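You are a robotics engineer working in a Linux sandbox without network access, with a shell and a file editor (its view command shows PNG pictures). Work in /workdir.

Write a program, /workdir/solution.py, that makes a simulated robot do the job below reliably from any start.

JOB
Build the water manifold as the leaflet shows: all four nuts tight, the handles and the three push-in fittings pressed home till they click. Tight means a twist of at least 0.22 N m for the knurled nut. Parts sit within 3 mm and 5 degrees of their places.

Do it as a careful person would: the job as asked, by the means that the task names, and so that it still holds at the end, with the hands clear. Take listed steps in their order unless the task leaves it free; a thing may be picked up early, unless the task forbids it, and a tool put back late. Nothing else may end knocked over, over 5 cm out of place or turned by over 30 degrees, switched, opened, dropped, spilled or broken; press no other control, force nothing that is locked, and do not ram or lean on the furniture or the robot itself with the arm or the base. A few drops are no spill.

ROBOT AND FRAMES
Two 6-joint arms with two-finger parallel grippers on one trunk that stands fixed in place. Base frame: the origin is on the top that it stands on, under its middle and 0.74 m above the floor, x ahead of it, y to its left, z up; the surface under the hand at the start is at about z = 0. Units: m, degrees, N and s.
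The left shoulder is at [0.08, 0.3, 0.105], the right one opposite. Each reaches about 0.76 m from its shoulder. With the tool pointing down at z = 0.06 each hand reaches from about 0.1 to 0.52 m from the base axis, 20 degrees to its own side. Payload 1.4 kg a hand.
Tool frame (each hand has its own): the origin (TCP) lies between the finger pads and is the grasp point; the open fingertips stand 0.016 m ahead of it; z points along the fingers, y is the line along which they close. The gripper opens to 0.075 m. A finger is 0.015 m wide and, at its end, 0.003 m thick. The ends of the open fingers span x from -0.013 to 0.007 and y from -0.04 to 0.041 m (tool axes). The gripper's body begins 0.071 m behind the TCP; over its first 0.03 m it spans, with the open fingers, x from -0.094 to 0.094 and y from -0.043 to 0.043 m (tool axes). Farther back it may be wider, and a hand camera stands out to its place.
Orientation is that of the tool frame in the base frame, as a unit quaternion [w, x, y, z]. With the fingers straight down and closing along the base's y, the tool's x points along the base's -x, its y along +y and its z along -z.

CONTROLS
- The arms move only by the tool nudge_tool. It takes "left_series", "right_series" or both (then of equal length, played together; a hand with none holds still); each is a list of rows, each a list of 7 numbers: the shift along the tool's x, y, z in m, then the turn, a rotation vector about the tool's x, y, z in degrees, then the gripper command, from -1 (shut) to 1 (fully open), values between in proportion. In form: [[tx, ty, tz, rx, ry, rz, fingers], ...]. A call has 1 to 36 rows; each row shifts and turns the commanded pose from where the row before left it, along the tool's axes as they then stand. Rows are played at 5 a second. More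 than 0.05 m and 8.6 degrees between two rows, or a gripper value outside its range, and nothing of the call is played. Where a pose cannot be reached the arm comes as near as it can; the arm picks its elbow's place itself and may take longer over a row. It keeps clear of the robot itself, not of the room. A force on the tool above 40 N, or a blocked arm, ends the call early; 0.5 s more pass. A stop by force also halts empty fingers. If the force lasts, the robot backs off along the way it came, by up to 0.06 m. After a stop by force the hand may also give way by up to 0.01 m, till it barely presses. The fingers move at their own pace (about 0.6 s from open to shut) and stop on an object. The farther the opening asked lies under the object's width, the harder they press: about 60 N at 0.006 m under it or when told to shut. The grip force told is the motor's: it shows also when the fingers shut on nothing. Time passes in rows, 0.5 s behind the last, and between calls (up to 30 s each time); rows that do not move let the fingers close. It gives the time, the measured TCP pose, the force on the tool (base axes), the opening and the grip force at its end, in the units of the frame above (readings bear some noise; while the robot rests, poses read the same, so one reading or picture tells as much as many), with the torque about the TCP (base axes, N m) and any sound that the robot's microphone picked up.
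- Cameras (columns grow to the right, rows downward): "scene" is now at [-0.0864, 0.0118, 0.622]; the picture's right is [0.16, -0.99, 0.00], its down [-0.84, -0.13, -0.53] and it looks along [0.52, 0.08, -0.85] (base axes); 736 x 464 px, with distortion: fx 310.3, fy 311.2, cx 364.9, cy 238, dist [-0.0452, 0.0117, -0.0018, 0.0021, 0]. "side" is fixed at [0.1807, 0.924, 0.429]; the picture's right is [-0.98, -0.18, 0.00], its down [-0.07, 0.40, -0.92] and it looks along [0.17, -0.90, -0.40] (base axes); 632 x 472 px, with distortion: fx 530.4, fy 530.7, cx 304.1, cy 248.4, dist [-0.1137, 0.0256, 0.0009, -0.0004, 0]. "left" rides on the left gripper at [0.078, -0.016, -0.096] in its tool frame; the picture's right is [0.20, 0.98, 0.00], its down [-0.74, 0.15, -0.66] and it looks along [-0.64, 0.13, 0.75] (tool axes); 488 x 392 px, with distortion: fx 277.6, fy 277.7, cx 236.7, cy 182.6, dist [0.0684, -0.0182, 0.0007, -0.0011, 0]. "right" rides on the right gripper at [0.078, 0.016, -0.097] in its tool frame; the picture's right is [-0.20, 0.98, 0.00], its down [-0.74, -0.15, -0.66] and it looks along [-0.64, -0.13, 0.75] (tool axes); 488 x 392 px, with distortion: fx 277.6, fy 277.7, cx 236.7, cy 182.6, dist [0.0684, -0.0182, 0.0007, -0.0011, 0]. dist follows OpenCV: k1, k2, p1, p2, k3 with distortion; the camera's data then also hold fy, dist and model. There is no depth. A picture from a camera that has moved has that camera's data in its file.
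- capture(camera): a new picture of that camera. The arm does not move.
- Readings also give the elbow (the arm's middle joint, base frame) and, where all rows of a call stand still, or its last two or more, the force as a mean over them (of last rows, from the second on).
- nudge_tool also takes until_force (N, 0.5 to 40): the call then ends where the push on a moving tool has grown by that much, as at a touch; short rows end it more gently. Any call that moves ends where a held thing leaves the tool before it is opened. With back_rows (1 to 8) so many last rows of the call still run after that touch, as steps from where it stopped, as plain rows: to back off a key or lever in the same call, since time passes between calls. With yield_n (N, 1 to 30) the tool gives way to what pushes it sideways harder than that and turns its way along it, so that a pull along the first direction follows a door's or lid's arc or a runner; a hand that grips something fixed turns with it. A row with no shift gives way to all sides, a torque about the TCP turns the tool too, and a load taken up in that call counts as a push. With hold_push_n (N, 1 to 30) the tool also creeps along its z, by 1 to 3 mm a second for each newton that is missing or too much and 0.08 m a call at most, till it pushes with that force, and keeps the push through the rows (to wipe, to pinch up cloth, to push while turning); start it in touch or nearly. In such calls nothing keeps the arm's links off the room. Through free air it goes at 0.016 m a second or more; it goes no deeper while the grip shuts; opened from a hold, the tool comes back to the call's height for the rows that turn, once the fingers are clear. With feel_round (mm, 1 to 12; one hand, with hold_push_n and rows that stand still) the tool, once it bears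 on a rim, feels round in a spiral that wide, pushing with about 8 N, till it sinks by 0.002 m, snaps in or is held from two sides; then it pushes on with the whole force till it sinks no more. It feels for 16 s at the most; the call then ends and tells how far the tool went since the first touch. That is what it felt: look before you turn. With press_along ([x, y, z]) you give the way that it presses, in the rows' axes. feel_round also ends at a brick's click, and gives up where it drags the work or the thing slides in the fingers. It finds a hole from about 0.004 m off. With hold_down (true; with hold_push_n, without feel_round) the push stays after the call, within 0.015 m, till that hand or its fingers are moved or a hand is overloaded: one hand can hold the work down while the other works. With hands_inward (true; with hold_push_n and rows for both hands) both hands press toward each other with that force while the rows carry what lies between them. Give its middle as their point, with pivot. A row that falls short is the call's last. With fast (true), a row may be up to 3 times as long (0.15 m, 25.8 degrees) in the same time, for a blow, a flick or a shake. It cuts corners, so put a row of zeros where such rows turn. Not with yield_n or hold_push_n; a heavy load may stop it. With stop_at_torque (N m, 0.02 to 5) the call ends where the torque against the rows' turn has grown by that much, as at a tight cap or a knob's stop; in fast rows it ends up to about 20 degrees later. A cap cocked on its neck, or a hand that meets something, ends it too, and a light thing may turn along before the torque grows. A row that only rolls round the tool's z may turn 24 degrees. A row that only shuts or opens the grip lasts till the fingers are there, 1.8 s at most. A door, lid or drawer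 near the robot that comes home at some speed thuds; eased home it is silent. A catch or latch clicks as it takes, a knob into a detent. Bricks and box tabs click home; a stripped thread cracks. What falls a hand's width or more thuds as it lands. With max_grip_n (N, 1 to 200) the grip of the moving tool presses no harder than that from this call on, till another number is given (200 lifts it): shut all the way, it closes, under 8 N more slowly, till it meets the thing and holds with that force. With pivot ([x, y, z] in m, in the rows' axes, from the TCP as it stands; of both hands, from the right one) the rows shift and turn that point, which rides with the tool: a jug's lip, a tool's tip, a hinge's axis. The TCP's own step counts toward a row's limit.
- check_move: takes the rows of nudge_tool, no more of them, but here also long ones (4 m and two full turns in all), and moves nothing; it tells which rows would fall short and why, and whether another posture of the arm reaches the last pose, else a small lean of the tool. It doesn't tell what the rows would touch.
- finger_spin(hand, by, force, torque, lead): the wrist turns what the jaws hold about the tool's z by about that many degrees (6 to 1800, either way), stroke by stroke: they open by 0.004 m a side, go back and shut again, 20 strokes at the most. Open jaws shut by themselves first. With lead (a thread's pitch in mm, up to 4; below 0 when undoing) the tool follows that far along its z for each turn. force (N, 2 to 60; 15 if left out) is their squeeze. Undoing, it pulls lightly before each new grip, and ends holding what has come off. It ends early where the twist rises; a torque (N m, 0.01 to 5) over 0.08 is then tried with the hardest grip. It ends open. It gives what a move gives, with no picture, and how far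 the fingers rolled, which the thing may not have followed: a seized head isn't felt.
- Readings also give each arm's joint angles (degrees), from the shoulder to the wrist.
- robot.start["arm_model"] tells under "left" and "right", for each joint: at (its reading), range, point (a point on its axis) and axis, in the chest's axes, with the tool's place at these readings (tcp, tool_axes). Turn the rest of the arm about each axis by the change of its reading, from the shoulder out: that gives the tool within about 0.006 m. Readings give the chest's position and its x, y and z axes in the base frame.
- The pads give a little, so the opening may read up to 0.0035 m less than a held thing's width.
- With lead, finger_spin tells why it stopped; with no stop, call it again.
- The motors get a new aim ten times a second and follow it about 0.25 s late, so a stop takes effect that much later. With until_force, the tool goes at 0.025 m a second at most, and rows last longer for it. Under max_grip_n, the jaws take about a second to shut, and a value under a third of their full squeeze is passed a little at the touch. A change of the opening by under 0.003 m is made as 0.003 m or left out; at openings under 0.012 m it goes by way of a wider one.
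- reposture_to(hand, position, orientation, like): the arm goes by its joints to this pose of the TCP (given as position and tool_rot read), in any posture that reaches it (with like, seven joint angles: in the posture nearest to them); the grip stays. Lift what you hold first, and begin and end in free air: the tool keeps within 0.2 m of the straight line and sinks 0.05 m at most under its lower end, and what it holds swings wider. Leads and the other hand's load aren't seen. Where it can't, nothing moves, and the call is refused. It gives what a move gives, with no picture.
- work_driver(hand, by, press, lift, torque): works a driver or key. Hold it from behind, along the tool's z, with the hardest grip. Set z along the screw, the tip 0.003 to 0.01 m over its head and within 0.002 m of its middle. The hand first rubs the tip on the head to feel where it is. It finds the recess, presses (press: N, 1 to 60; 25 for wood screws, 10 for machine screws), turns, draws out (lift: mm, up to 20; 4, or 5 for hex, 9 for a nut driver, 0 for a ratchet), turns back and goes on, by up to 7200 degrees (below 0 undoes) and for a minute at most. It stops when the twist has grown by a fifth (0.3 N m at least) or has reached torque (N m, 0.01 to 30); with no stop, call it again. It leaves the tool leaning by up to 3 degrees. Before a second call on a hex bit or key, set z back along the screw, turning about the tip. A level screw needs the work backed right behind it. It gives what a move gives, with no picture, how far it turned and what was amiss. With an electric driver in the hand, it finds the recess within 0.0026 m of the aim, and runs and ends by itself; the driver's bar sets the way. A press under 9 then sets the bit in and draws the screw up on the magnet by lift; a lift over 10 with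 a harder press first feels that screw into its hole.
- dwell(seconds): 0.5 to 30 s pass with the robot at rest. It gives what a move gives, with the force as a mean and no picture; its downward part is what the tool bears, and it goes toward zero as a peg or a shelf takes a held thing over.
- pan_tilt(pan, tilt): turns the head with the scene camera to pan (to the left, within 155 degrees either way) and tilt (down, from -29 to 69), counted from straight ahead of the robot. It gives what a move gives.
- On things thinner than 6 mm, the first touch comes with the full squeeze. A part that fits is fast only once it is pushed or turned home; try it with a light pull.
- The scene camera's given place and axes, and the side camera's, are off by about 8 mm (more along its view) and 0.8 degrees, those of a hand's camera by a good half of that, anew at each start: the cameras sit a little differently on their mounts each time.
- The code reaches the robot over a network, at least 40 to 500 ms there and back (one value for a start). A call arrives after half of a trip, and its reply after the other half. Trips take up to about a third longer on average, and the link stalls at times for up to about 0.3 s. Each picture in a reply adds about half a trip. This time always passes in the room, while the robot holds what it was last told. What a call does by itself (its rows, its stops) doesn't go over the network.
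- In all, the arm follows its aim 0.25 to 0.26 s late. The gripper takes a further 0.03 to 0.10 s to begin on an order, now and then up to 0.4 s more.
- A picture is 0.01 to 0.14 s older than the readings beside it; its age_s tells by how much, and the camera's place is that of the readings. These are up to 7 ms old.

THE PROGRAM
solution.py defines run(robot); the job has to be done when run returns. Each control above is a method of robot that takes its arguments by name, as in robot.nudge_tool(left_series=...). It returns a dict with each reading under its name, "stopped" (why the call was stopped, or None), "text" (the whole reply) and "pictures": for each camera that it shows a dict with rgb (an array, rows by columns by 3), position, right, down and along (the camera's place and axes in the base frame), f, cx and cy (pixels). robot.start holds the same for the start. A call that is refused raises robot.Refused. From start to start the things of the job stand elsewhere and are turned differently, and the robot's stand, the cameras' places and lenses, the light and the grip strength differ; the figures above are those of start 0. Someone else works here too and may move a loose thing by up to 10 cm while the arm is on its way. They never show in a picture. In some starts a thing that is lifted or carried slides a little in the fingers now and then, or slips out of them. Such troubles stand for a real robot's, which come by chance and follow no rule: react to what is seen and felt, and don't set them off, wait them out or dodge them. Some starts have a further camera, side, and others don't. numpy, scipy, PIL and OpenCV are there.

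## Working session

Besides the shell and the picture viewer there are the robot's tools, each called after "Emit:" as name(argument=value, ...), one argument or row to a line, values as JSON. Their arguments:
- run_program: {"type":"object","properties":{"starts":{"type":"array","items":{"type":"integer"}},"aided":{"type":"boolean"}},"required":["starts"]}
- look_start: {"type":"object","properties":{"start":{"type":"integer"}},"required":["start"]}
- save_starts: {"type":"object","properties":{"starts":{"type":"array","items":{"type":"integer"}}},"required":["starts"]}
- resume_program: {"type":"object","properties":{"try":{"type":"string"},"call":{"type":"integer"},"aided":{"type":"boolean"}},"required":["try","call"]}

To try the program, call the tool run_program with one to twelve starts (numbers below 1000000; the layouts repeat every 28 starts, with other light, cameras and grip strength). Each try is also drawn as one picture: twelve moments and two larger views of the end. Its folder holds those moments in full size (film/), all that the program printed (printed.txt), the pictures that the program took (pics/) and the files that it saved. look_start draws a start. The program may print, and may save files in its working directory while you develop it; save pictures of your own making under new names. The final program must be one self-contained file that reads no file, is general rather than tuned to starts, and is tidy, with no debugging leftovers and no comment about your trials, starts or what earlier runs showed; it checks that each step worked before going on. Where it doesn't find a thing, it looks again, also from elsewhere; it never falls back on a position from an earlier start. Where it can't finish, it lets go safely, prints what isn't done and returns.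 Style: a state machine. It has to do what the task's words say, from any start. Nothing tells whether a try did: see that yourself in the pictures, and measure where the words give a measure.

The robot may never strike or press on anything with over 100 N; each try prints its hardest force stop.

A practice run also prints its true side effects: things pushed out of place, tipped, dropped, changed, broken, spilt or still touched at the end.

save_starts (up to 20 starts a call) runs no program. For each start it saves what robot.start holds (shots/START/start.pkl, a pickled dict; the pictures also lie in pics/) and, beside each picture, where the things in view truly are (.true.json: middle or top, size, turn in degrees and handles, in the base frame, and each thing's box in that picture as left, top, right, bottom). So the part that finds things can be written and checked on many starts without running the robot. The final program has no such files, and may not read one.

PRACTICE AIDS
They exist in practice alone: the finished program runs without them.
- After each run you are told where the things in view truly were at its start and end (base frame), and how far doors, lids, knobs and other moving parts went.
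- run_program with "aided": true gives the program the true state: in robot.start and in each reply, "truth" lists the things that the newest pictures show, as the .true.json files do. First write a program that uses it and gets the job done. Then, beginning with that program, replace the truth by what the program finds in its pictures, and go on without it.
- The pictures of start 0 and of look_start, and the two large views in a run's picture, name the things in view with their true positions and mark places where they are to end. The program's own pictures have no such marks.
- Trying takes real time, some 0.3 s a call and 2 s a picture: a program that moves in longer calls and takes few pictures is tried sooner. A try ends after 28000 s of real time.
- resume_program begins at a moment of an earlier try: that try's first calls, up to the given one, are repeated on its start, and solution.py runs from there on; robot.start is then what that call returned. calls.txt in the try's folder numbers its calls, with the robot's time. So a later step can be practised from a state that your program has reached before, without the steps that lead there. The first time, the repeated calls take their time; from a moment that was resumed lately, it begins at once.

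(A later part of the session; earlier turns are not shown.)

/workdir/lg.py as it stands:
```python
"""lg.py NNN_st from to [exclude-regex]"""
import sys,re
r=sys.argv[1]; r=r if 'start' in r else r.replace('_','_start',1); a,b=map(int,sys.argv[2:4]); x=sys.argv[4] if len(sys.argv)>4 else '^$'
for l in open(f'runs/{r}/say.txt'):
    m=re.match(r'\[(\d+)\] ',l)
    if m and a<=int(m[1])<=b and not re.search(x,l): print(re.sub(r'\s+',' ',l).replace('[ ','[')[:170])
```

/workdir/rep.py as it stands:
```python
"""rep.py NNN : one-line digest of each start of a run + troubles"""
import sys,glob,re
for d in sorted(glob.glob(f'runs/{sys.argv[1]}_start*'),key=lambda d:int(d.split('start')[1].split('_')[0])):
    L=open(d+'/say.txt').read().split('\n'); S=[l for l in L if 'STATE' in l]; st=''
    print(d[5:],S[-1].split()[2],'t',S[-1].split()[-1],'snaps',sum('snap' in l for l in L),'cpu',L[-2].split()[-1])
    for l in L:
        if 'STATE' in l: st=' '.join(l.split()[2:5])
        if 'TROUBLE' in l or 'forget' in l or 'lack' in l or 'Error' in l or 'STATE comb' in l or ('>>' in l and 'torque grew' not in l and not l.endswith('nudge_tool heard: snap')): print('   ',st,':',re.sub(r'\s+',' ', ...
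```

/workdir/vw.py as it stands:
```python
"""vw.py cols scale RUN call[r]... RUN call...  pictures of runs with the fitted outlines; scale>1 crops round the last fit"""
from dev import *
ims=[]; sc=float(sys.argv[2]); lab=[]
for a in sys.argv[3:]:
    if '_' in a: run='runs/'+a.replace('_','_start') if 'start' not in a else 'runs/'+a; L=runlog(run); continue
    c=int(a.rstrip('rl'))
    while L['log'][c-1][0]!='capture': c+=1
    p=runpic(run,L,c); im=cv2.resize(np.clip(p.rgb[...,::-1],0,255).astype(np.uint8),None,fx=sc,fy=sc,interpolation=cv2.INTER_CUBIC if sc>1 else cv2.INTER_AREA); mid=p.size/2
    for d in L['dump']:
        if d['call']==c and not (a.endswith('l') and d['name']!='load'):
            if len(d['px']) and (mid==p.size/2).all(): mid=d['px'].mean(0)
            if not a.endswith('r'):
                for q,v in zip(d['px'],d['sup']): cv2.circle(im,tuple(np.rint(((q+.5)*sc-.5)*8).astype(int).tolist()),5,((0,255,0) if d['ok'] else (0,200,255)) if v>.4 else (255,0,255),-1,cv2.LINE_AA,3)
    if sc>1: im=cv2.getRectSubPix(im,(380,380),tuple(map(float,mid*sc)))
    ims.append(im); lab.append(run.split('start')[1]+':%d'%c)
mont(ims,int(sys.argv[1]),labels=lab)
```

Emit:
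run_program(
  starts=[1023,1024,1025,1026,1027,1028,1029,1030,1031,1032,1035,1043],
)

```text
start 1023: the program ran to its end; ended at 2136 s after 734 calls; force stops 0; side effects: none; picture: runs/019_start1023/film.png
truly, at the start (base frame, m): valve cartridge middle [0.456, -0.008, 0.033], turned -107.0 degrees; packing ring middle [0.129, -0.005, 0.005], turned -75.0 degrees; valve cartridge middle [0.374, -0.339, 0.033], turned -92.0 degrees; packing ring middle [0.267, 0.224, 0.005], turned -111.0 degrees; valve cartridge middle [0.48, 0.091, 0.033], turned -64.0 degrees; packing ring middle [0.425, 0.132, 0.005], turned -128.0 degrees; valve cartridge middle [0.418, -0.339, 0.033], turned -90.0 degrees; packing ring middle [0.359, 0.208, 0.005], turned -119.0 degrees; knurled nut middle [0.37, 0.275, 0.014], turned -96.0 degrees; valve handle middle [0.303, 0.32, 0.011], turned -96.0 degrees; knurled nut middle [0.234, -0.339, 0.014], turned -56.0 degrees; valve handle middle [0.236, 0.392, 0.011], turned -82.0 degrees; knurled nut middle [0.414, 0.395, 0.014], turned -68.0 degrees; valve handle middle [0.517, -0.26, 0.011], turned -98.0 degrees; knurled nut middle [0.317, -0.372, 0.014], turned -109.0 degrees; valve handle middle [0.403, -0.403, 0.011], turned -104.0 degrees
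truly, at the end (base frame, m): valve cartridge middle [0.356, -0.14, 0.089], turned -115.0 degrees; packing ring middle [0.356, -0.14, 0.089], turned -102.0 degrees; valve cartridge middle [0.265, -0.14, 0.089], turned -46.0 degrees; packing ring middle [0.265, -0.06, 0.089], turned -165.0 degrees; valve cartridge middle [0.265, -0.06, 0.089], turned -98.0 degrees; packing ring middle [0.355, -0.06, 0.089], turned -155.0 degrees; valve cartridge middle [0.355, -0.06, 0.089], turned -44.0 degrees; packing ring middle [0.265, -0.14, 0.089], turned -168.0 degrees; knurled nut middle [0.355, -0.06, 0.085], turned -154.0 degrees; valve handle middle [0.265, -0.14, 0.121], turned -177.0 degrees; knurled nut middle [0.265, -0.14, 0.085], turned 33.0 degrees; valve handle middle [0.265, -0.06, 0.121], turned 167.0 degrees; knurled nut middle [0.265, -0.06, 0.085], turned -153.0 degrees; valve handle middle [0.356, -0.14, 0.121], turned -98.0 degrees; knurled nut middle [0.355, -0.14, 0.085], turned -79.0 degrees; valve handle middle [0.355, -0.06, 0.121], turned -47.0 degrees
19 of 19 parts are fitted and seen to be home; 7 have clicked; the nuts took 0.49, 0.57, 0.43, 0.39 N m.

start 1024: the program ran to its end; ended at 2256 s after 733 calls; force stops 0; side effects: none; picture: runs/019_start1024/film.png
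truly, at the start (base frame, m): valve cartridge middle [0.417, 0.142, 0.033], turned -94.0 degrees; packing ring middle [0.169, 0.027, 0.005], turned -76.0 degrees; valve cartridge middle [0.411, -0.294, 0.033], turned -82.0 degrees; packing ring middle [0.209, 0.118, 0.005], turned -107.0 degrees; valve cartridge middle [0.476, 0.116, 0.033], turned -93.0 degrees; packing ring middle [0.328, 0.131, 0.005], turned -54.0 degrees; valve cartridge middle [0.345, -0.419, 0.033], turned -86.0 degrees; packing ring middle [0.241, 0.17, 0.005], turned -111.0 degrees; knurled nut middle [0.361, 0.276, 0.014], turned -128.0 degrees; valve handle middle [0.344, 0.35, 0.011], turned -118.0 degrees; knurled nut middle [0.246, -0.343, 0.014], turned -112.0 degrees; valve handle middle [0.333, 0.466, 0.011], turned -66.0 degrees; knurled nut middle [0.255, 0.345, 0.014], turned -76.0 degrees; valve handle middle [0.518, -0.291, 0.011], turned -69.0 degrees; knurled nut middle [0.196, -0.418, 0.014], turned -110.0 degrees; valve handle middle [0.348, -0.358, 0.011], turned -77.0 degrees
truly, at the end (base frame, m): valve cartridge middle [0.265, -0.14, 0.089], turned -136.0 degrees; packing ring middle [0.355, -0.06, 0.089], turned -122.0 degrees; valve cartridge middle [0.355, -0.14, 0.089], turned -54.0 degrees; packing ring middle [0.355, -0.14, 0.089], turned -138.0 degrees; valve cartridge middle [0.265, -0.06, 0.089], turned -130.0 degrees; packing ring middle [0.264, -0.06, 0.089], turned -63.0 degrees; valve cartridge middle [0.355, -0.06, 0.089], turned -26.0 degrees; packing ring middle [0.265, -0.14, 0.089], turned -143.0 degrees; knurled nut middle [0.265, -0.06, 0.085], turned 165.0 degrees; valve handle middle [0.265, -0.06, 0.121], turned 172.0 degrees; knurled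 nut middle [0.355, -0.14, 0.085], turned -58.0 degrees; valve handle middle [0.265, -0.14, 0.121], turned -162.0 degrees; knurled nut middle [0.355, -0.06, 0.085], turned -158.0 degrees; valve handle middle [0.355, -0.14, 0.121], turned -54.0 degrees; knurled nut middle [0.265, -0.14, 0.085], turned -22.0 degrees; valve handle middle [0.355, -0.06, 0.121], turned -26.0 degrees
19 of 19 parts are fitted and seen to be home; 7 have clicked; the nuts took 0.45, 0.58, 0.53, 0.42 N m.

start 1025: the program ran to its end; ended at 2629 s after 889 calls; force stops 0; side effects: none; picture: runs/019_start1025/film.png
truly, at the start (base frame, m): valve cartridge middle [0.439, 0.041, 0.033], turned -80.0 degrees; packing ring middle [0.14, 0.05, 0.005], turned -101.0 degrees; valve cartridge middle [0.409, -0.328, 0.033], turned -73.0 degrees; packing ring middle [0.253, 0.169, 0.005], turned -70.0 degrees; valve cartridge middle [0.4, 0.212, 0.033], turned -73.0 degrees; packing ring middle [0.387, 0.152, 0.005], turned -90.0 degrees; valve cartridge middle [0.325, -0.431, 0.033], turned -88.0 degrees; packing ring middle [0.237, 0.106, 0.005], turned -122.0 degrees; knurled nut middle [0.453, 0.241, 0.014], turned -92.0 degrees; valve handle middle [0.34, 0.289, 0.011], turned -55.0 degrees; knurled nut middle [0.237, -0.35, 0.014], turned -127.0 degrees; valve handle middle [0.182, 0.338, 0.011], turned -111.0 degrees; knurled nut middle [0.411, 0.334, 0.014], turned -108.0 degrees; valve handle middle [0.492, -0.27, 0.011], turned -78.0 degrees; knurled nut middle [0.329, -0.368, 0.014], turned -125.0 degrees; valve handle middle [0.59, -0.315, 0.011], turned -62.0 degrees
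truly, at the end (base frame, m): valve cartridge middle [0.265, -0.06, 0.089], turned -131.0 degrees; valve cartridge middle [0.355, -0.14, 0.089], turned -42.0 degrees; packing ring middle [0.354, -0.06, 0.089], turned -97.0 degrees; valve cartridge middle [0.265, -0.14, 0.089], turned -130.0 degrees; packing ring middle [0.264, -0.06, 0.089], turned -139.0 degrees; valve cartridge middle [0.355, -0.06, 0.089], turned -24.0 degrees; packing ring middle [0.265, -0.139, 0.089], turned -176.0 degrees; knurled nut middle [0.355, -0.06, 0.085], turned -147.0 degrees; valve handle middle [0.265, -0.14, 0.121], turned -118.0 degrees; knurled nut middle [0.265, -0.14, 0.085], turned -62.0 degrees; valve handle middle [0.265, -0.06, 0.121], turned 135.0 degrees; knurled nut middle [0.265, -0.06, 0.085], turned 175.0 degrees; valve handle middle [0.355, -0.14, 0.121], turned -6.0 degrees; knurled nut middle [0.355, -0.14, 0.085], turned -93.0 degrees; valve handle middle [0.355, -0.06, 0.121], turned -21.0 degrees; hammer arrester middle [0.265, -0.212, 0.112], turned -90.0 degrees
cartridge (cold pipe, right), align: the cartridge does not show in the fingers
cartridge (cold pipe, right), align: something holds the left hand up
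cartridge (cold pipe, right), insert: the part does not go down
cartridge (cold pipe, right), insert: the part does not go down
cartridge (cold pipe, right), align: a pose is out of reach
vent (hot pipe, left), inspect: the board does not show where it is expected
19 of 19 parts are fitted and seen to be home; 7 have clicked; the nuts took 0.59, 0.53, 0.50, 0.62 N m.

start 1026: the program ran to its end; ended at 2269 s after 736 calls; force stops 0; side effects: none; picture: runs/019_start1026/film.png
truly, at the start (base frame, m): valve cartridge middle [0.49, 0.071, 0.033], turned -75.0 degrees; packing ring middle [0.218, 0.125, 0.005], turned -85.0 degrees; valve cartridge middle [0.441, -0.246, 0.033], turned -73.0 degrees; packing ring middle [0.139, 0.126, 0.005], turned -82.0 degrees; valve cartridge middle [0.411, 0.093, 0.033], turned -97.0 degrees; packing ring middle [0.379, 0.144, 0.005], turned -111.0 degrees; valve cartridge middle [0.422, -0.338, 0.033], turned -109.0 degrees; packing ring middle [0.371, 0.196, 0.005], turned -62.0 degrees; knurled nut middle [0.354, 0.269, 0.014], turned -71.0 degrees; valve handle middle [0.214, 0.337, 0.011], turned -120.0 degrees; knurled nut middle [0.321, -0.309, 0.014], turned -103.0 degrees; valve handle middle [0.241, 0.434, 0.011], turned -67.0 degrees; knurled nut middle [0.444, 0.386, 0.014], turned -108.0 degrees; valve handle middle [0.517, -0.264, 0.011], turned -74.0 degrees; knurled nut middle [0.339, -0.374, 0.014], turned -91.0 degrees; valve handle middle [0.541, -0.333, 0.011], turned -76.0 degrees
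truly, at the end (base frame, m): valve cartridge middle [0.355, -0.06, 0.089], turned -99.0 degrees; packing ring middle [0.355, -0.14, 0.089], turned -129.0 degrees; valve cartridge middle [0.265, -0.14, 0.089], turned -31.0 degrees; packing ring middle [0.265, -0.14, 0.089], turned -161.0 degrees; valve cartridge middle [0.265, -0.061, 0.089], turned -128.0 degrees; packing ring middle [0.265, -0.061, 0.089], turned -110.0 degrees; valve cartridge middle [0.355, -0.14, 0.089], turned -76.0 degrees; packing ring middle [0.356, -0.061, 0.089], turned -96.0 degrees; knurled nut middle [0.355, -0.06, 0.085], turned -140.0 degrees; valve handle middle [0.265, -0.14, 0.121], turned 125.0 degrees; knurled nut middle [0.265, -0.14, 0.085], turned -16.0 degrees; valve handle middle [0.265, -0.061, 0.121], turned -176.0 degrees; knurled nut middle [0.265, -0.06, 0.085], turned 168.0 degrees; valve handle middle [0.355, -0.14, 0.121], turned -50.0 degrees; knurled nut middle [0.355, -0.14, 0.085], turned -35.0 degrees; valve handle middle [0.355, -0.06, 0.121], turned -9.0 degrees
19 of 19 parts are fitted and seen to be home; 7 have clicked; the nuts took 0.53, 0.55, 0.47, 0.55 N m.

start 1027: the program ran to its end; ended at 2041 s after 755 calls; force stops 0; side effects: none; picture: runs/019_start1027/film.png
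truly, at the start (base frame, m): valve cartridge middle [0.425, 0.058, 0.033], turned -75.0 degrees; packing ring middle [0.13, 0.079, 0.005], turned -105.0 degrees; valve cartridge middle [0.276, -0.337, 0.033], turned -109.0 degrees; packing ring middle [0.088, 0.138, 0.005], turned -68.0 degrees; valve cartridge middle [0.379, 0.106, 0.033], turned -94.0 degrees; packing ring middle [0.166, 0.15, 0.005], turned -67.0 degrees; valve cartridge middle [0.337, -0.378, 0.033], turned -110.0 degrees; packing ring middle [0.218, 0.148, 0.005], turned -95.0 degrees; knurled nut middle [0.427, 0.185, 0.014], turned -96.0 degrees; valve handle middle [0.177, 0.26, 0.011], turned -102.0 degrees; knurled nut middle [0.191, -0.36, 0.014], turned -116.0 degrees; valve handle middle [0.148, 0.33, 0.011], turned -54.0 degrees; knurled nut middle [0.244, 0.279, 0.014], turned -56.0 degrees; valve handle middle [0.415, -0.306, 0.011], turned -53.0 degrees; knurled nut middle [0.27, -0.431, 0.014], turned -93.0 degrees; valve handle middle [0.52, -0.264, 0.011], turned -98.0 degrees
truly, at the end (base frame, m): valve cartridge middle [0.215, -0.06, 0.089], turned -108.0 degrees; packing ring middle [0.215, -0.14, 0.089], turned 172.0 degrees; valve cartridge middle [0.215, -0.14, 0.089], turned -40.0 degrees; packing ring middle [0.215, -0.06, 0.089], turned -79.0 degrees; valve cartridge middle [0.305, -0.06, 0.089], turned -118.0 degrees; packing ring middle [0.305, -0.06, 0.09], turned -103.0 degrees; valve cartridge middle [0.305, -0.14, 0.089], turned -60.0 degrees; packing ring middle [0.305, -0.14, 0.089], turned -86.0 degrees; knurled nut middle [0.305, -0.06, 0.086], turned -145.0 degrees; valve handle middle [0.215, -0.06, 0.121], turned 163.0 degrees; knurled nut middle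 [0.215, -0.14, 0.085], turned -8.0 degrees; valve handle middle [0.215, -0.14, 0.121], turned -171.0 degrees; knurled nut middle [0.215, -0.06, 0.085], turned -152.0 degrees; valve handle middle [0.305, -0.06, 0.121], turned 54.0 degrees; knurled nut middle [0.305, -0.14, 0.085], turned -36.0 degrees; valve handle middle [0.305, -0.14, 0.121], turned -129.0 degrees
19 of 19 parts are fitted and seen to be home; 7 have clicked; the nuts took 0.40, 0.34, 0.45, 0.46 N m.

start 1028: the program ran to its end; ended at 2299 s after 744 calls; force stops 0; side effects: none; picture: runs/019_start1028/film.png
truly, at the start (base frame, m): valve cartridge middle [0.448, 0.007, 0.033], turned -115.0 degrees; packing ring middle [0.18, 0.125, 0.005], turned -64.0 degrees; valve cartridge middle [0.357, -0.314, 0.033], turned -99.0 degrees; packing ring middle [0.199, 0.212, 0.005], turned -64.0 degrees; valve cartridge middle [0.462, 0.085, 0.033], turned -94.0 degrees; packing ring middle [0.41, 0.129, 0.005], turned -84.0 degrees; valve cartridge middle [0.388, -0.411, 0.033], turned -114.0 degrees; packing ring middle [0.29, 0.169, 0.005], turned -55.0 degrees; knurled nut middle [0.367, 0.275, 0.014], turned -110.0 degrees; valve handle middle [0.345, 0.359, 0.011], turned -78.0 degrees; knurled nut middle [0.277, -0.328, 0.014], turned -114.0 degrees; valve handle middle [0.202, 0.37, 0.011], turned -120.0 degrees; knurled nut middle [0.421, 0.339, 0.014], turned -81.0 degrees; valve handle middle [0.419, -0.326, 0.011], turned -90.0 degrees; knurled nut middle [0.327, -0.438, 0.014], turned -109.0 degrees; valve handle middle [0.488, -0.418, 0.011], turned -105.0 degrees
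truly, at the end (base frame, m): valve cartridge middle [0.355, -0.14, 0.089], turned -102.0 degrees; packing ring middle [0.356, -0.06, 0.089], turned -103.0 degrees; valve cartridge middle [0.265, -0.14, 0.089], turned -59.0 degrees; packing ring middle [0.355, -0.14, 0.089], turned -111.0 degrees; valve cartridge middle [0.265, -0.06, 0.089], turned -126.0 degrees; packing ring middle [0.265, -0.06, 0.089], turned -119.0 degrees; valve cartridge middle [0.356, -0.06, 0.089], turned -60.0 degrees; packing ring middle [0.266, -0.14, 0.089], turned -82.0 degrees; knurled nut middle [0.355, -0.06, 0.085], turned -179.0 degrees; valve handle middle [0.265, -0.14, 0.121], turned -154.0 degrees; knurled nut middle [0.355, -0.14, 0.085], turned -100.0 degrees; valve handle middle [0.265, -0.06, 0.121], turned 117.0 degrees; knurled nut middle [0.265, -0.06, 0.085], turned 177.0 degrees; valve handle middle [0.356, -0.06, 0.121], turned -47.0 degrees; knurled nut middle [0.265, -0.14, 0.085], turned -53.0 degrees; valve handle middle [0.355, -0.14, 0.121], turned -61.0 degrees
19 of 19 parts are fitted and seen to be home; 7 have clicked; the nuts took 0.41, 0.43, 0.40, 0.41 N m.

start 1029: the program ran to its end; ended at 2014 s after 746 calls; force stops 0; side effects: none; picture: runs/019_start1029/film.png
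truly, at the start (base frame, m): valve cartridge middle [0.442, 0.125, 0.033], turned -111.0 degrees; packing ring middle [0.173, 0.025, 0.005], turned -107.0 degrees; valve cartridge middle [0.321, -0.329, 0.033], turned -69.0 degrees; packing ring middle [0.181, 0.147, 0.005], turned -61.0 degrees; valve cartridge middle [0.436, 0.19, 0.033], turned -63.0 degrees; packing ring middle [0.309, 0.098, 0.005], turned -88.0 degrees; valve cartridge middle [0.32, -0.455, 0.033], turned -56.0 degrees; packing ring middle [0.278, 0.177, 0.005], turned -84.0 degrees; knurled nut middle [0.36, 0.279, 0.014], turned -80.0 degrees; valve handle middle [0.18, 0.356, 0.011], turned -88.0 degrees; knurled nut middle [0.24, -0.35, 0.014], turned -66.0 degrees; valve handle middle [0.222, 0.287, 0.011], turned -115.0 degrees; knurled nut middle [0.404, 0.396, 0.014], turned -69.0 degrees; valve handle middle [0.387, -0.388, 0.011], turned -118.0 degrees; knurled nut middle [0.302, -0.385, 0.014], turned -91.0 degrees; valve handle middle [0.481, -0.309, 0.011], turned -56.0 degrees
truly, at the end (base frame, m): valve cartridge middle [0.265, -0.06, 0.089], turned -134.0 degrees; packing ring middle [0.355, -0.06, 0.089], turned -80.0 degrees; valve cartridge middle [0.355, -0.14, 0.089], turned -34.0 degrees; packing ring middle [0.265, -0.061, 0.089], turned -87.0 degrees; valve cartridge middle [0.355, -0.06, 0.089], turned -98.0 degrees; valve cartridge middle [0.265, -0.14, 0.089], turned 12.0 degrees; packing ring middle [0.265, -0.14, 0.089], turned -114.0 degrees; knurled nut middle [0.265, -0.06, 0.085], turned -147.0 degrees; valve handle middle [0.265, -0.06, 0.121], turned 152.0 degrees; knurled nut middle [0.265, -0.14, 0.085], turned -14.0 degrees; valve handle middle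 [0.265, -0.14, 0.121], turned 150.0 degrees; knurled nut middle [0.355, -0.06, 0.085], turned -145.0 degrees; valve handle middle [0.355, -0.06, 0.121], turned -63.0 degrees; knurled nut middle [0.355, -0.14, 0.085], turned -64.0 degrees; valve handle middle [0.355, -0.14, 0.121], turned -38.0 degrees; hammer arrester middle [0.265, -0.212, 0.112], turned -119.0 degrees
19 of 19 parts are fitted and seen to be home; 7 have clicked; the nuts took 0.55, 0.49, 0.47, 0.58 N m.

start 1030: the simulator could not run this start; take another

start 1031: the program ran to its end; ended at 2083 s after 711 calls; force stops 0; side effects: none; picture: runs/019_start1031/film.png
truly, at the start (base frame, m): valve cartridge middle [0.487, 0.018, 0.033], turned -106.0 degrees; packing ring middle [0.158, 0.025, 0.005], turned -123.0 degrees; valve cartridge middle [0.338, -0.416, 0.033], turned -84.0 degrees; packing ring middle [0.236, 0.044, 0.005], turned -130.0 degrees; valve cartridge middle [0.4, 0.035, 0.033], turned -93.0 degrees; packing ring middle [0.316, 0.013, 0.005], turned -78.0 degrees; valve cartridge middle [0.406, -0.431, 0.033], turned -62.0 degrees; packing ring middle [0.241, 0.122, 0.005], turned -108.0 degrees; knurled nut middle [0.344, 0.152, 0.014], turned -101.0 degrees; valve handle middle [0.202, 0.233, 0.011], turned -115.0 degrees; knurled nut middle [0.262, -0.434, 0.014], turned -82.0 degrees; valve handle middle [0.387, 0.31, 0.011], turned -65.0 degrees; knurled nut middle [0.511, 0.248, 0.014], turned -96.0 degrees; valve handle middle [0.409, -0.499, 0.011], turned -114.0 degrees; knurled nut middle [0.332, -0.497, 0.014], turned -72.0 degrees; valve handle middle [0.556, -0.494, 0.011], turned -103.0 degrees
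truly, at the end (base frame, m): valve cartridge middle [0.265, -0.16, 0.089], turned -111.0 degrees; packing ring middle [0.354, -0.16, 0.089], turned -171.0 degrees; valve cartridge middle [0.265, -0.24, 0.089], turned -57.0 degrees; packing ring middle [0.355, -0.24, 0.089], turned 146.0 degrees; valve cartridge middle [0.355, -0.16, 0.089], turned -125.0 degrees; packing ring middle [0.265, -0.24, 0.089], turned -128.0 degrees; valve cartridge middle [0.355, -0.24, 0.089], turned -29.0 degrees; packing ring middle [0.265, -0.16, 0.089], turned -143.0 degrees; knurled nut middle [0.265, -0.24, 0.085], turned -157.0 degrees; valve handle middle [0.265, -0.24, 0.121], turned -175.0 degrees; knurled nut middle [0.355, -0.24, 0.085], turned -36.0 degrees; valve handle middle [0.265, -0.16, 0.121], turned -133.0 degrees; knurled nut middle [0.265, -0.16, 0.085], turned -167.0 degrees; valve handle middle [0.355, -0.16, 0.121], turned -59.0 degrees; knurled nut middle [0.355, -0.16, 0.085], turned -46.0 degrees; valve handle middle [0.355, -0.24, 0.121], turned -70.0 degrees
19 of 19 parts are fitted and seen to be home; 7 have clicked; the nuts took 0.37, 0.42, 0.57, 0.46 N m.

start 1032: the program ran to its end; ended at 2100 s after 752 calls; force stops 0; side effects: none; picture: runs/019_start1032/film.png
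truly, at the start (base frame, m): valve cartridge middle [0.502, 0.006, 0.033], turned -75.0 degrees; packing ring middle [0.193, 0.154, 0.005], turned -85.0 degrees; valve cartridge middle [0.36, -0.324, 0.033], turned -84.0 degrees; packing ring middle [0.257, 0.161, 0.005], turned -87.0 degrees; valve cartridge middle [0.4, 0.17, 0.033], turned -91.0 degrees; packing ring middle [0.338, 0.143, 0.005], turned -71.0 degrees; valve cartridge middle [0.4, -0.42, 0.033], turned -101.0 degrees; packing ring middle [0.398, 0.226, 0.005], turned -99.0 degrees; knurled nut middle [0.47, 0.154, 0.014], turned -113.0 degrees; valve handle middle [0.201, 0.361, 0.011], turned -54.0 degrees; knurled nut middle [0.203, -0.321, 0.014], turned -61.0 degrees; valve handle middle [0.215, 0.429, 0.011], turned -102.0 degrees; knurled nut middle [0.414, 0.355, 0.014], turned -125.0 degrees; valve handle middle [0.549, -0.249, 0.011], turned -99.0 degrees; knurled nut middle [0.321, -0.43, 0.014], turned -57.0 degrees; valve handle middle [0.482, -0.384, 0.011], turned -60.0 degrees
truly, at the end (base frame, m): valve cartridge middle [0.265, -0.14, 0.089], turned -106.0 degrees; valve cartridge middle [0.355, -0.14, 0.089], turned -51.0 degrees; valve cartridge middle [0.265, -0.06, 0.089], turned -131.0 degrees; packing ring middle [0.265, -0.059, 0.089], turned -115.0 degrees; valve cartridge middle [0.355, -0.06, 0.089], turned -45.0 degrees; packing ring middle [0.355, -0.06, 0.089], turned -121.0 degrees; knurled nut middle [0.265, -0.06, 0.085], turned -165.0 degrees; valve handle middle [0.265, -0.06, 0.121], turned -174.0 degrees; knurled nut middle [0.265, -0.14, 0.085], turned -16.0 degrees; valve handle middle [0.265, -0.14, 0.121], turned 131.0 degrees; knurled nut middle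 [0.355, -0.06, 0.085], turned 163.0 degrees; valve handle middle [0.355, -0.06, 0.121], turned -79.0 degrees; knurled nut middle [0.355, -0.14, 0.085], turned -2.0 degrees; valve handle middle [0.355, -0.14, 0.121], turned -21.0 degrees; hammer arrester middle [0.265, -0.212, 0.112], turned -89.0 degrees; pressure gauge middle [0.355, -0.212, 0.083], turned -45.0 degrees
ring (hot pipe, left), grasp: the part is gone from under the hand
19 of 19 parts are fitted and seen to be home; 7 have clicked; the nuts took 0.54, 0.53, 0.46, 0.45 N m.

start 1035: the program ran to its end; ended at 2272 s after 779 calls; force stops 0; side effects: none; picture: runs/019_start1035/film.png
truly, at the start (base frame, m): valve cartridge middle [0.406, 0.137, 0.033], turned -110.0 degrees; packing ring middle [0.101, 0.052, 0.005], turned -111.0 degrees; valve cartridge middle [0.338, -0.324, 0.033], turned -92.0 degrees; packing ring middle [0.146, 0.119, 0.005], turned -106.0 degrees; valve cartridge middle [0.339, 0.147, 0.033], turned -63.0 degrees; packing ring middle [0.281, 0.13, 0.005], turned -87.0 degrees; valve cartridge middle [0.241, -0.396, 0.033], turned -78.0 degrees; packing ring middle [0.286, 0.212, 0.005], turned -99.0 degrees; knurled nut middle [0.225, 0.246, 0.014], turned -83.0 degrees; valve handle middle [0.201, 0.372, 0.011], turned -106.0 degrees; knurled nut middle [0.285, -0.333, 0.014], turned -85.0 degrees; valve handle middle [0.146, 0.456, 0.011], turned -110.0 degrees; knurled nut middle [0.379, 0.362, 0.014], turned -60.0 degrees; valve handle middle [0.488, -0.327, 0.011], turned -88.0 degrees; knurled nut middle [0.138, -0.423, 0.014], turned -120.0 degrees; valve handle middle [0.432, -0.431, 0.011], turned -100.0 degrees
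truly, at the end (base frame, m): valve cartridge middle [0.215, -0.06, 0.089], turned -151.0 degrees; packing ring middle [0.304, -0.06, 0.089], turned -152.0 degrees; valve cartridge middle [0.305, -0.14, 0.089], turned -67.0 degrees; packing ring middle [0.215, -0.14, 0.089], turned -151.0 degrees; valve cartridge middle [0.304, -0.06, 0.089], turned -91.0 degrees; valve cartridge middle [0.215, -0.14, 0.089], turned 7.0 degrees; packing ring middle [0.215, -0.061, 0.089], turned -145.0 degrees; knurled nut middle [0.215, -0.06, 0.085], turned 177.0 degrees; valve handle middle [0.215, -0.14, 0.121], turned 120.0 degrees; knurled nut middle [0.215, -0.14, 0.085], turned -41.0 degrees; valve handle middle [0.215, -0.06, 0.121], turned 85.0 degrees; knurled nut middle [0.305, -0.06, 0.085], turned -139.0 degrees; valve handle middle [0.304, -0.06, 0.121], turned -40.0 degrees; knurled nut middle [0.305, -0.14, 0.085], turned -73.0 degrees; valve handle middle [0.305, -0.14, 0.121], turned -47.0 degrees; hammer arrester middle [0.215, -0.212, 0.112], turned -83.0 degrees
19 of 19 parts are fitted and seen to be home; 7 have clicked; the nuts took 0.53, 0.55, 0.59, 0.50 N m.

start 1043: the program ran to its end; ended at 1284 s after 459 calls; force stops 0; side effects: none; picture: runs/019_start1043/film.png
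truly, at the start (base frame, m): valve cartridge middle [0.407, 0.019, 0.033], turned -61.0 degrees; packing ring middle [0.117, 0.022, 0.005], turned -110.0 degrees; valve cartridge middle [0.337, -0.325, 0.033], turned -127.0 degrees; packing ring middle [0.079, 0.082, 0.005], turned -112.0 degrees; valve cartridge middle [0.342, 0.148, 0.033], turned -105.0 degrees; packing ring middle [0.381, 0.092, 0.005], turned -83.0 degrees; valve cartridge middle [0.275, -0.317, 0.033], turned -109.0 degrees; packing ring middle [0.304, 0.205, 0.005], turned -107.0 degrees; knurled nut middle [0.241, 0.27, 0.014], turned -59.0 degrees; valve handle middle [0.139, 0.25, 0.011], turned -77.0 degrees; knurled nut middle [0.187, -0.345, 0.014], turned -69.0 degrees; valve handle middle [0.142, 0.401, 0.011], turned -125.0 degrees; knurled nut middle [0.335, 0.327, 0.014], turned -55.0 degrees; valve handle middle [0.469, -0.308, 0.011], turned -83.0 degrees; knurled nut middle [0.286, -0.445, 0.014], turned -80.0 degrees; valve handle middle [0.431, -0.406, 0.011], turned -74.0 degrees
truly, at the end (base frame, m): valve cartridge middle [0.305, -0.06, 0.089], turned -59.0 degrees; packing ring middle [0.306, -0.14, 0.09], turned -157.0 degrees; valve cartridge middle [0.305, -0.14, 0.089], turned -90.0 degrees; packing ring middle [0.215, -0.141, 0.089], turned -167.0 degrees; valve cartridge middle [0.215, -0.06, 0.089], turned -144.0 degrees; packing ring middle [0.305, -0.06, 0.09], turned -89.0 degrees; valve cartridge middle [0.215, -0.14, 0.089], turned -59.0 degrees; packing ring middle [0.216, -0.06, 0.089], turned -141.0 degrees; knurled nut middle [0.215, -0.06, 0.085], turned -141.0 degrees; valve handle middle [0.139, 0.25, 0.011], turned -77.0 degrees; knurled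 nut middle [0.187, -0.345, 0.014], turned -69.0 degrees; valve handle middle [0.142, 0.401, 0.011], turned -125.0 degrees; knurled nut middle [0.34, 0.141, 0.014], turned -14.0 degrees; valve handle middle [0.469, -0.308, 0.011], turned -83.0 degrees; knurled nut middle [0.215, -0.14, 0.085], turned -13.0 degrees; valve handle middle [0.431, -0.406, 0.011], turned -74.0 degrees
nut (cold pipe, left), grasp: stopped in row 7 (left hand): the held thing left the tool; the commanded pose is now the measured one
nut (hot pipe, left), carry: stopped in row 28 (left hand): the held thing left the tool; the commanded pose is now the measured one
nut (hot pipe, left), choose: no hand can get at the fallen nut
nut (hot pipe, left), choose: no hand can get at the fallen nut
nut (hot pipe, left), choose: no hand can get at the fallen nut
nut (hot pipe, left), choose: no hand can get at the fallen nut
nut (hot pipe, left), choose: no hand can get at the fallen nut
nut (hot pipe, left), choose: no hand can get at the fallen nut
10 of 19 parts are fitted and seen to be home; 0 have clicked; the nuts took 0.00, 0.00, 0.49, 0.49 N m.
Not done: nut (hot pipe, left), nut (hot pipe, right), red handle (hot pipe, left), red handle (hot pipe, right), blue handle (cold pipe, left), blue handle (cold pipe, right), vent (hot pipe, left), gauge (hot pipe, right), arrester (cold pipe, right)
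```

```bash
cd /workdir; python3 rep.py 019 | cut -c1-150 | grep -v "choose left nut"; python3 lg.py 019_1043 395 425 'board|travel|wide' | cut -c1-170 | head -50
```

```text
019_start1023 finish t 2124.50 snaps 7 cpu 71.53
019_start1024 finish t 2242.90 snaps 7 cpu 70.25
019_start1025 finish t 2617.10 snaps 7 cpu 83.10
    align left cartridge : [114] TROUBLE the cartridge does not show in the fingers
    align left cartridge : [126] TROUBLE something holds the left hand up
    insert left cartridge : [158] TROUBLE the part does not go down
    insert left cartridge : [190] TROUBLE the part does not go down
    align left cartridge : [202] TROUBLE a pose is out of reach
    inspect left vent : [819] TROUBLE the board does not show where it is expected
019_start1026 finish t 2256.50 snaps 7 cpu 69.76
019_start1027 finish t 2028.40 snaps 7 cpu 76.99
    comb right red : [559] STATE comb right red handle (hot pipe, right) t 1539.90
019_start1028 finish t 2286.20 snaps 7 cpu 69.64
019_start1029 finish t 2002.50 snaps 7 cpu 67.87
019_start1031 finish t 2072.10 snaps 7 cpu 68.87
    approach right ring : [125] forget ring [233.7 41.4 0. ]
019_start1032 finish t 2088.60 snaps 7 cpu 70.34
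    grasp left ring : [162] forget ring [400.7 231.4 0. ]
    grasp left ring : [162] TROUBLE the part is gone from under the hand
    comb right red : [586] STATE comb right red handle (hot pipe, left) t 1665.40
019_start1035 finish t 2259.70 snaps 7 cpu 77.73
    comb left nut : [468] STATE comb left nut (hot pipe, right) t 1362.40
019_start1043 give_up t 1273.70 snaps 0 cpu 76.77
    grasp left nut : [316] >> nudge_tool stopped in row 7 (left hand): the held thing left the tool; the commanded pose is now the measured one
    grasp left nut : [316] TROUBLE stopped in row 7 (left hand): the held thing left the tool; the commanded pose is now the measured one
    recover left nut : [317] forget nut [234. 270.5 27.6]
    comb left nut : [319] STATE comb left nut (cold pipe, left) t 857.10
    carry left nut : [409] >> nudge_tool stopped in row 28 (left hand): the held thing left the tool; the commanded pose is now the measured one
    carry left nut : [409] TROUBLE stopped in row 28 (left hand): the held thing left the tool; the commanded pose is now the measured one
    recover left nut : [410] forget nut [391.8 191.5 93.5]
    comb left nut : [412] STATE comb left nut (hot pipe, left) t 1156.10
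    approach right nut : [422] forget nut [340.3 143.4 0. ]
    choose right nut : [422] TROUBLE no hand can get at the fallen nut
    survey right nut : [430] forget blue handle [140.2 404.9 0. ]
    choose right nut : [430] TROUBLE no hand can get at the fallen nut
    choose right nut : [436] TROUBLE no hand can get at the fallen nut
    choose right nut : [443] TROUBLE no hand can get at the fallen nut
    choose right nut : [449] TROUBLE no hand can get at the fallen nut
    choose right nut : [455] TROUBLE no hand can get at the fallen nut
[395] more 22 low [213.4 -56.5 95.9] tilt [-0.6 0.3] lag [-2. -0.6 -1.3 0.2 0.9 4.7] F [-3.1, 1.8, 0.3] T [0.37, -0.16, 0.59] open 38.80 34.70 
[399] STATE choose left nut (cold pipe, left) t 1117.50 
[399] table [[2.4 4.4] 
[399] errand 2.42 left 15 [335.5 330.2 0. ] nut (hot pipe, left) None 
[399] STATE approach left nut (hot pipe, left) t 1117.50 
[402] see nut NO 0.57 n139 vis1.00 m1 [1.4 -0.8 -1.3 0.5 0.4 0.3] 
[402] see nut ok 0.57 n141 vis1.00 m1 [1.5 -0.8 -1.4 0.6 0.5 0.4] 
[402] STATE grasp left nut (hot pipe, left) t 1132.50 
[405] see nut NO 0.50 n136 vis1.00 m5 [-1.4 -0.6 -0.7 0.3 0.7 0.6] 
[405] see nut ok 0.52 n143 vis1.00 m2 [-1.7 -0.9 -2.8 1.3 0.5 -0.1] 
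[406] grasp err [0.1 -0.4 1.4 -0.1 -0.1 0.3] 
[407] gripped low [332.3 329.2 0.1] tilt [0. -0.1] lag [0.1 0.2 0.4 0.1 -0. -0. ] F [0.0, -0.3, 0.7] T [-0.04, 0.0, -0.01] open 39.50 50.00 
[408] STATE carry left nut (hot pipe, left) t 1143.80 
[409] >> nudge_tool stopped in row 28 (left hand): the held thing left the tool; the commanded pose is now the measured one 
[409] TROUBLE stopped in row 28 (left hand): the held thing left the tool; the commanded pose is now the measured one 
[409] STATE recover left nut (hot pipe, left) t 1150.60 
[410] forget nut [391.8 191.5 93.5] 
[412] STATE comb left nut (hot pipe, left) t 1156.10 
[414] stray nut 254 0.55 [484.4 155.9 19.8 264.4 89. ] 
[416] stray nut 254 0.63 [339.7 141.9 2.6 0. -0. ] 
[416] see nut ok 0.67 n139 vis1.00 m10 [0.1 2.4 -0.9 -1.8 0.2 0.4] 
[416] found nut [340.3 143.4 0. 0. 0. ] 
[416] STATE choose left nut (hot pipe, left) t 1168.70 
[416] table [[2.8 2.9] 
[416] errand 2.22 right 15 [340.3 143.4 0. ] nut (hot pipe, right) None 
[416] STATE approach right nut (hot pipe, right) t 1168.70 
[422] see nut NO 0.74 n194 vis1.00 m6 [1.9 0.5 -1.8 -1.1 0.3 0.3] 
[422] see nut NO 0.75 n192 vis1.00 m1 [1.8 0.5 -1.6 -0.7 -0.1 -0.1] 
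[422] forget nut [340.3 143.4 0. ] 
[422] stray nut 254 0.63 [479.6 185.8 20.6 108.4 90.2] 
[422] see nut ok 0.73 n46 vis0.52 m2 [-0.3 2.9 2.6 -1.5 -0.2 5.3] 
[422] found nut [482.8 187.5 20.9 105.3 86.3] 
[422] STATE choose right nut (hot pipe, right) t 1204.30 
[422] TROUBLE no hand can get at the fallen nut 
[422] STATE recover right nut (hot pipe, left) t 1204.30 
[425] STATE survey right nut (hot pipe, left) t 1213.10 
```

```bash
cd /workdir; python3 vw.py 3 1 018_1007 697 019_1043 402 405 416 422 422r
```

```text
(no output)
```

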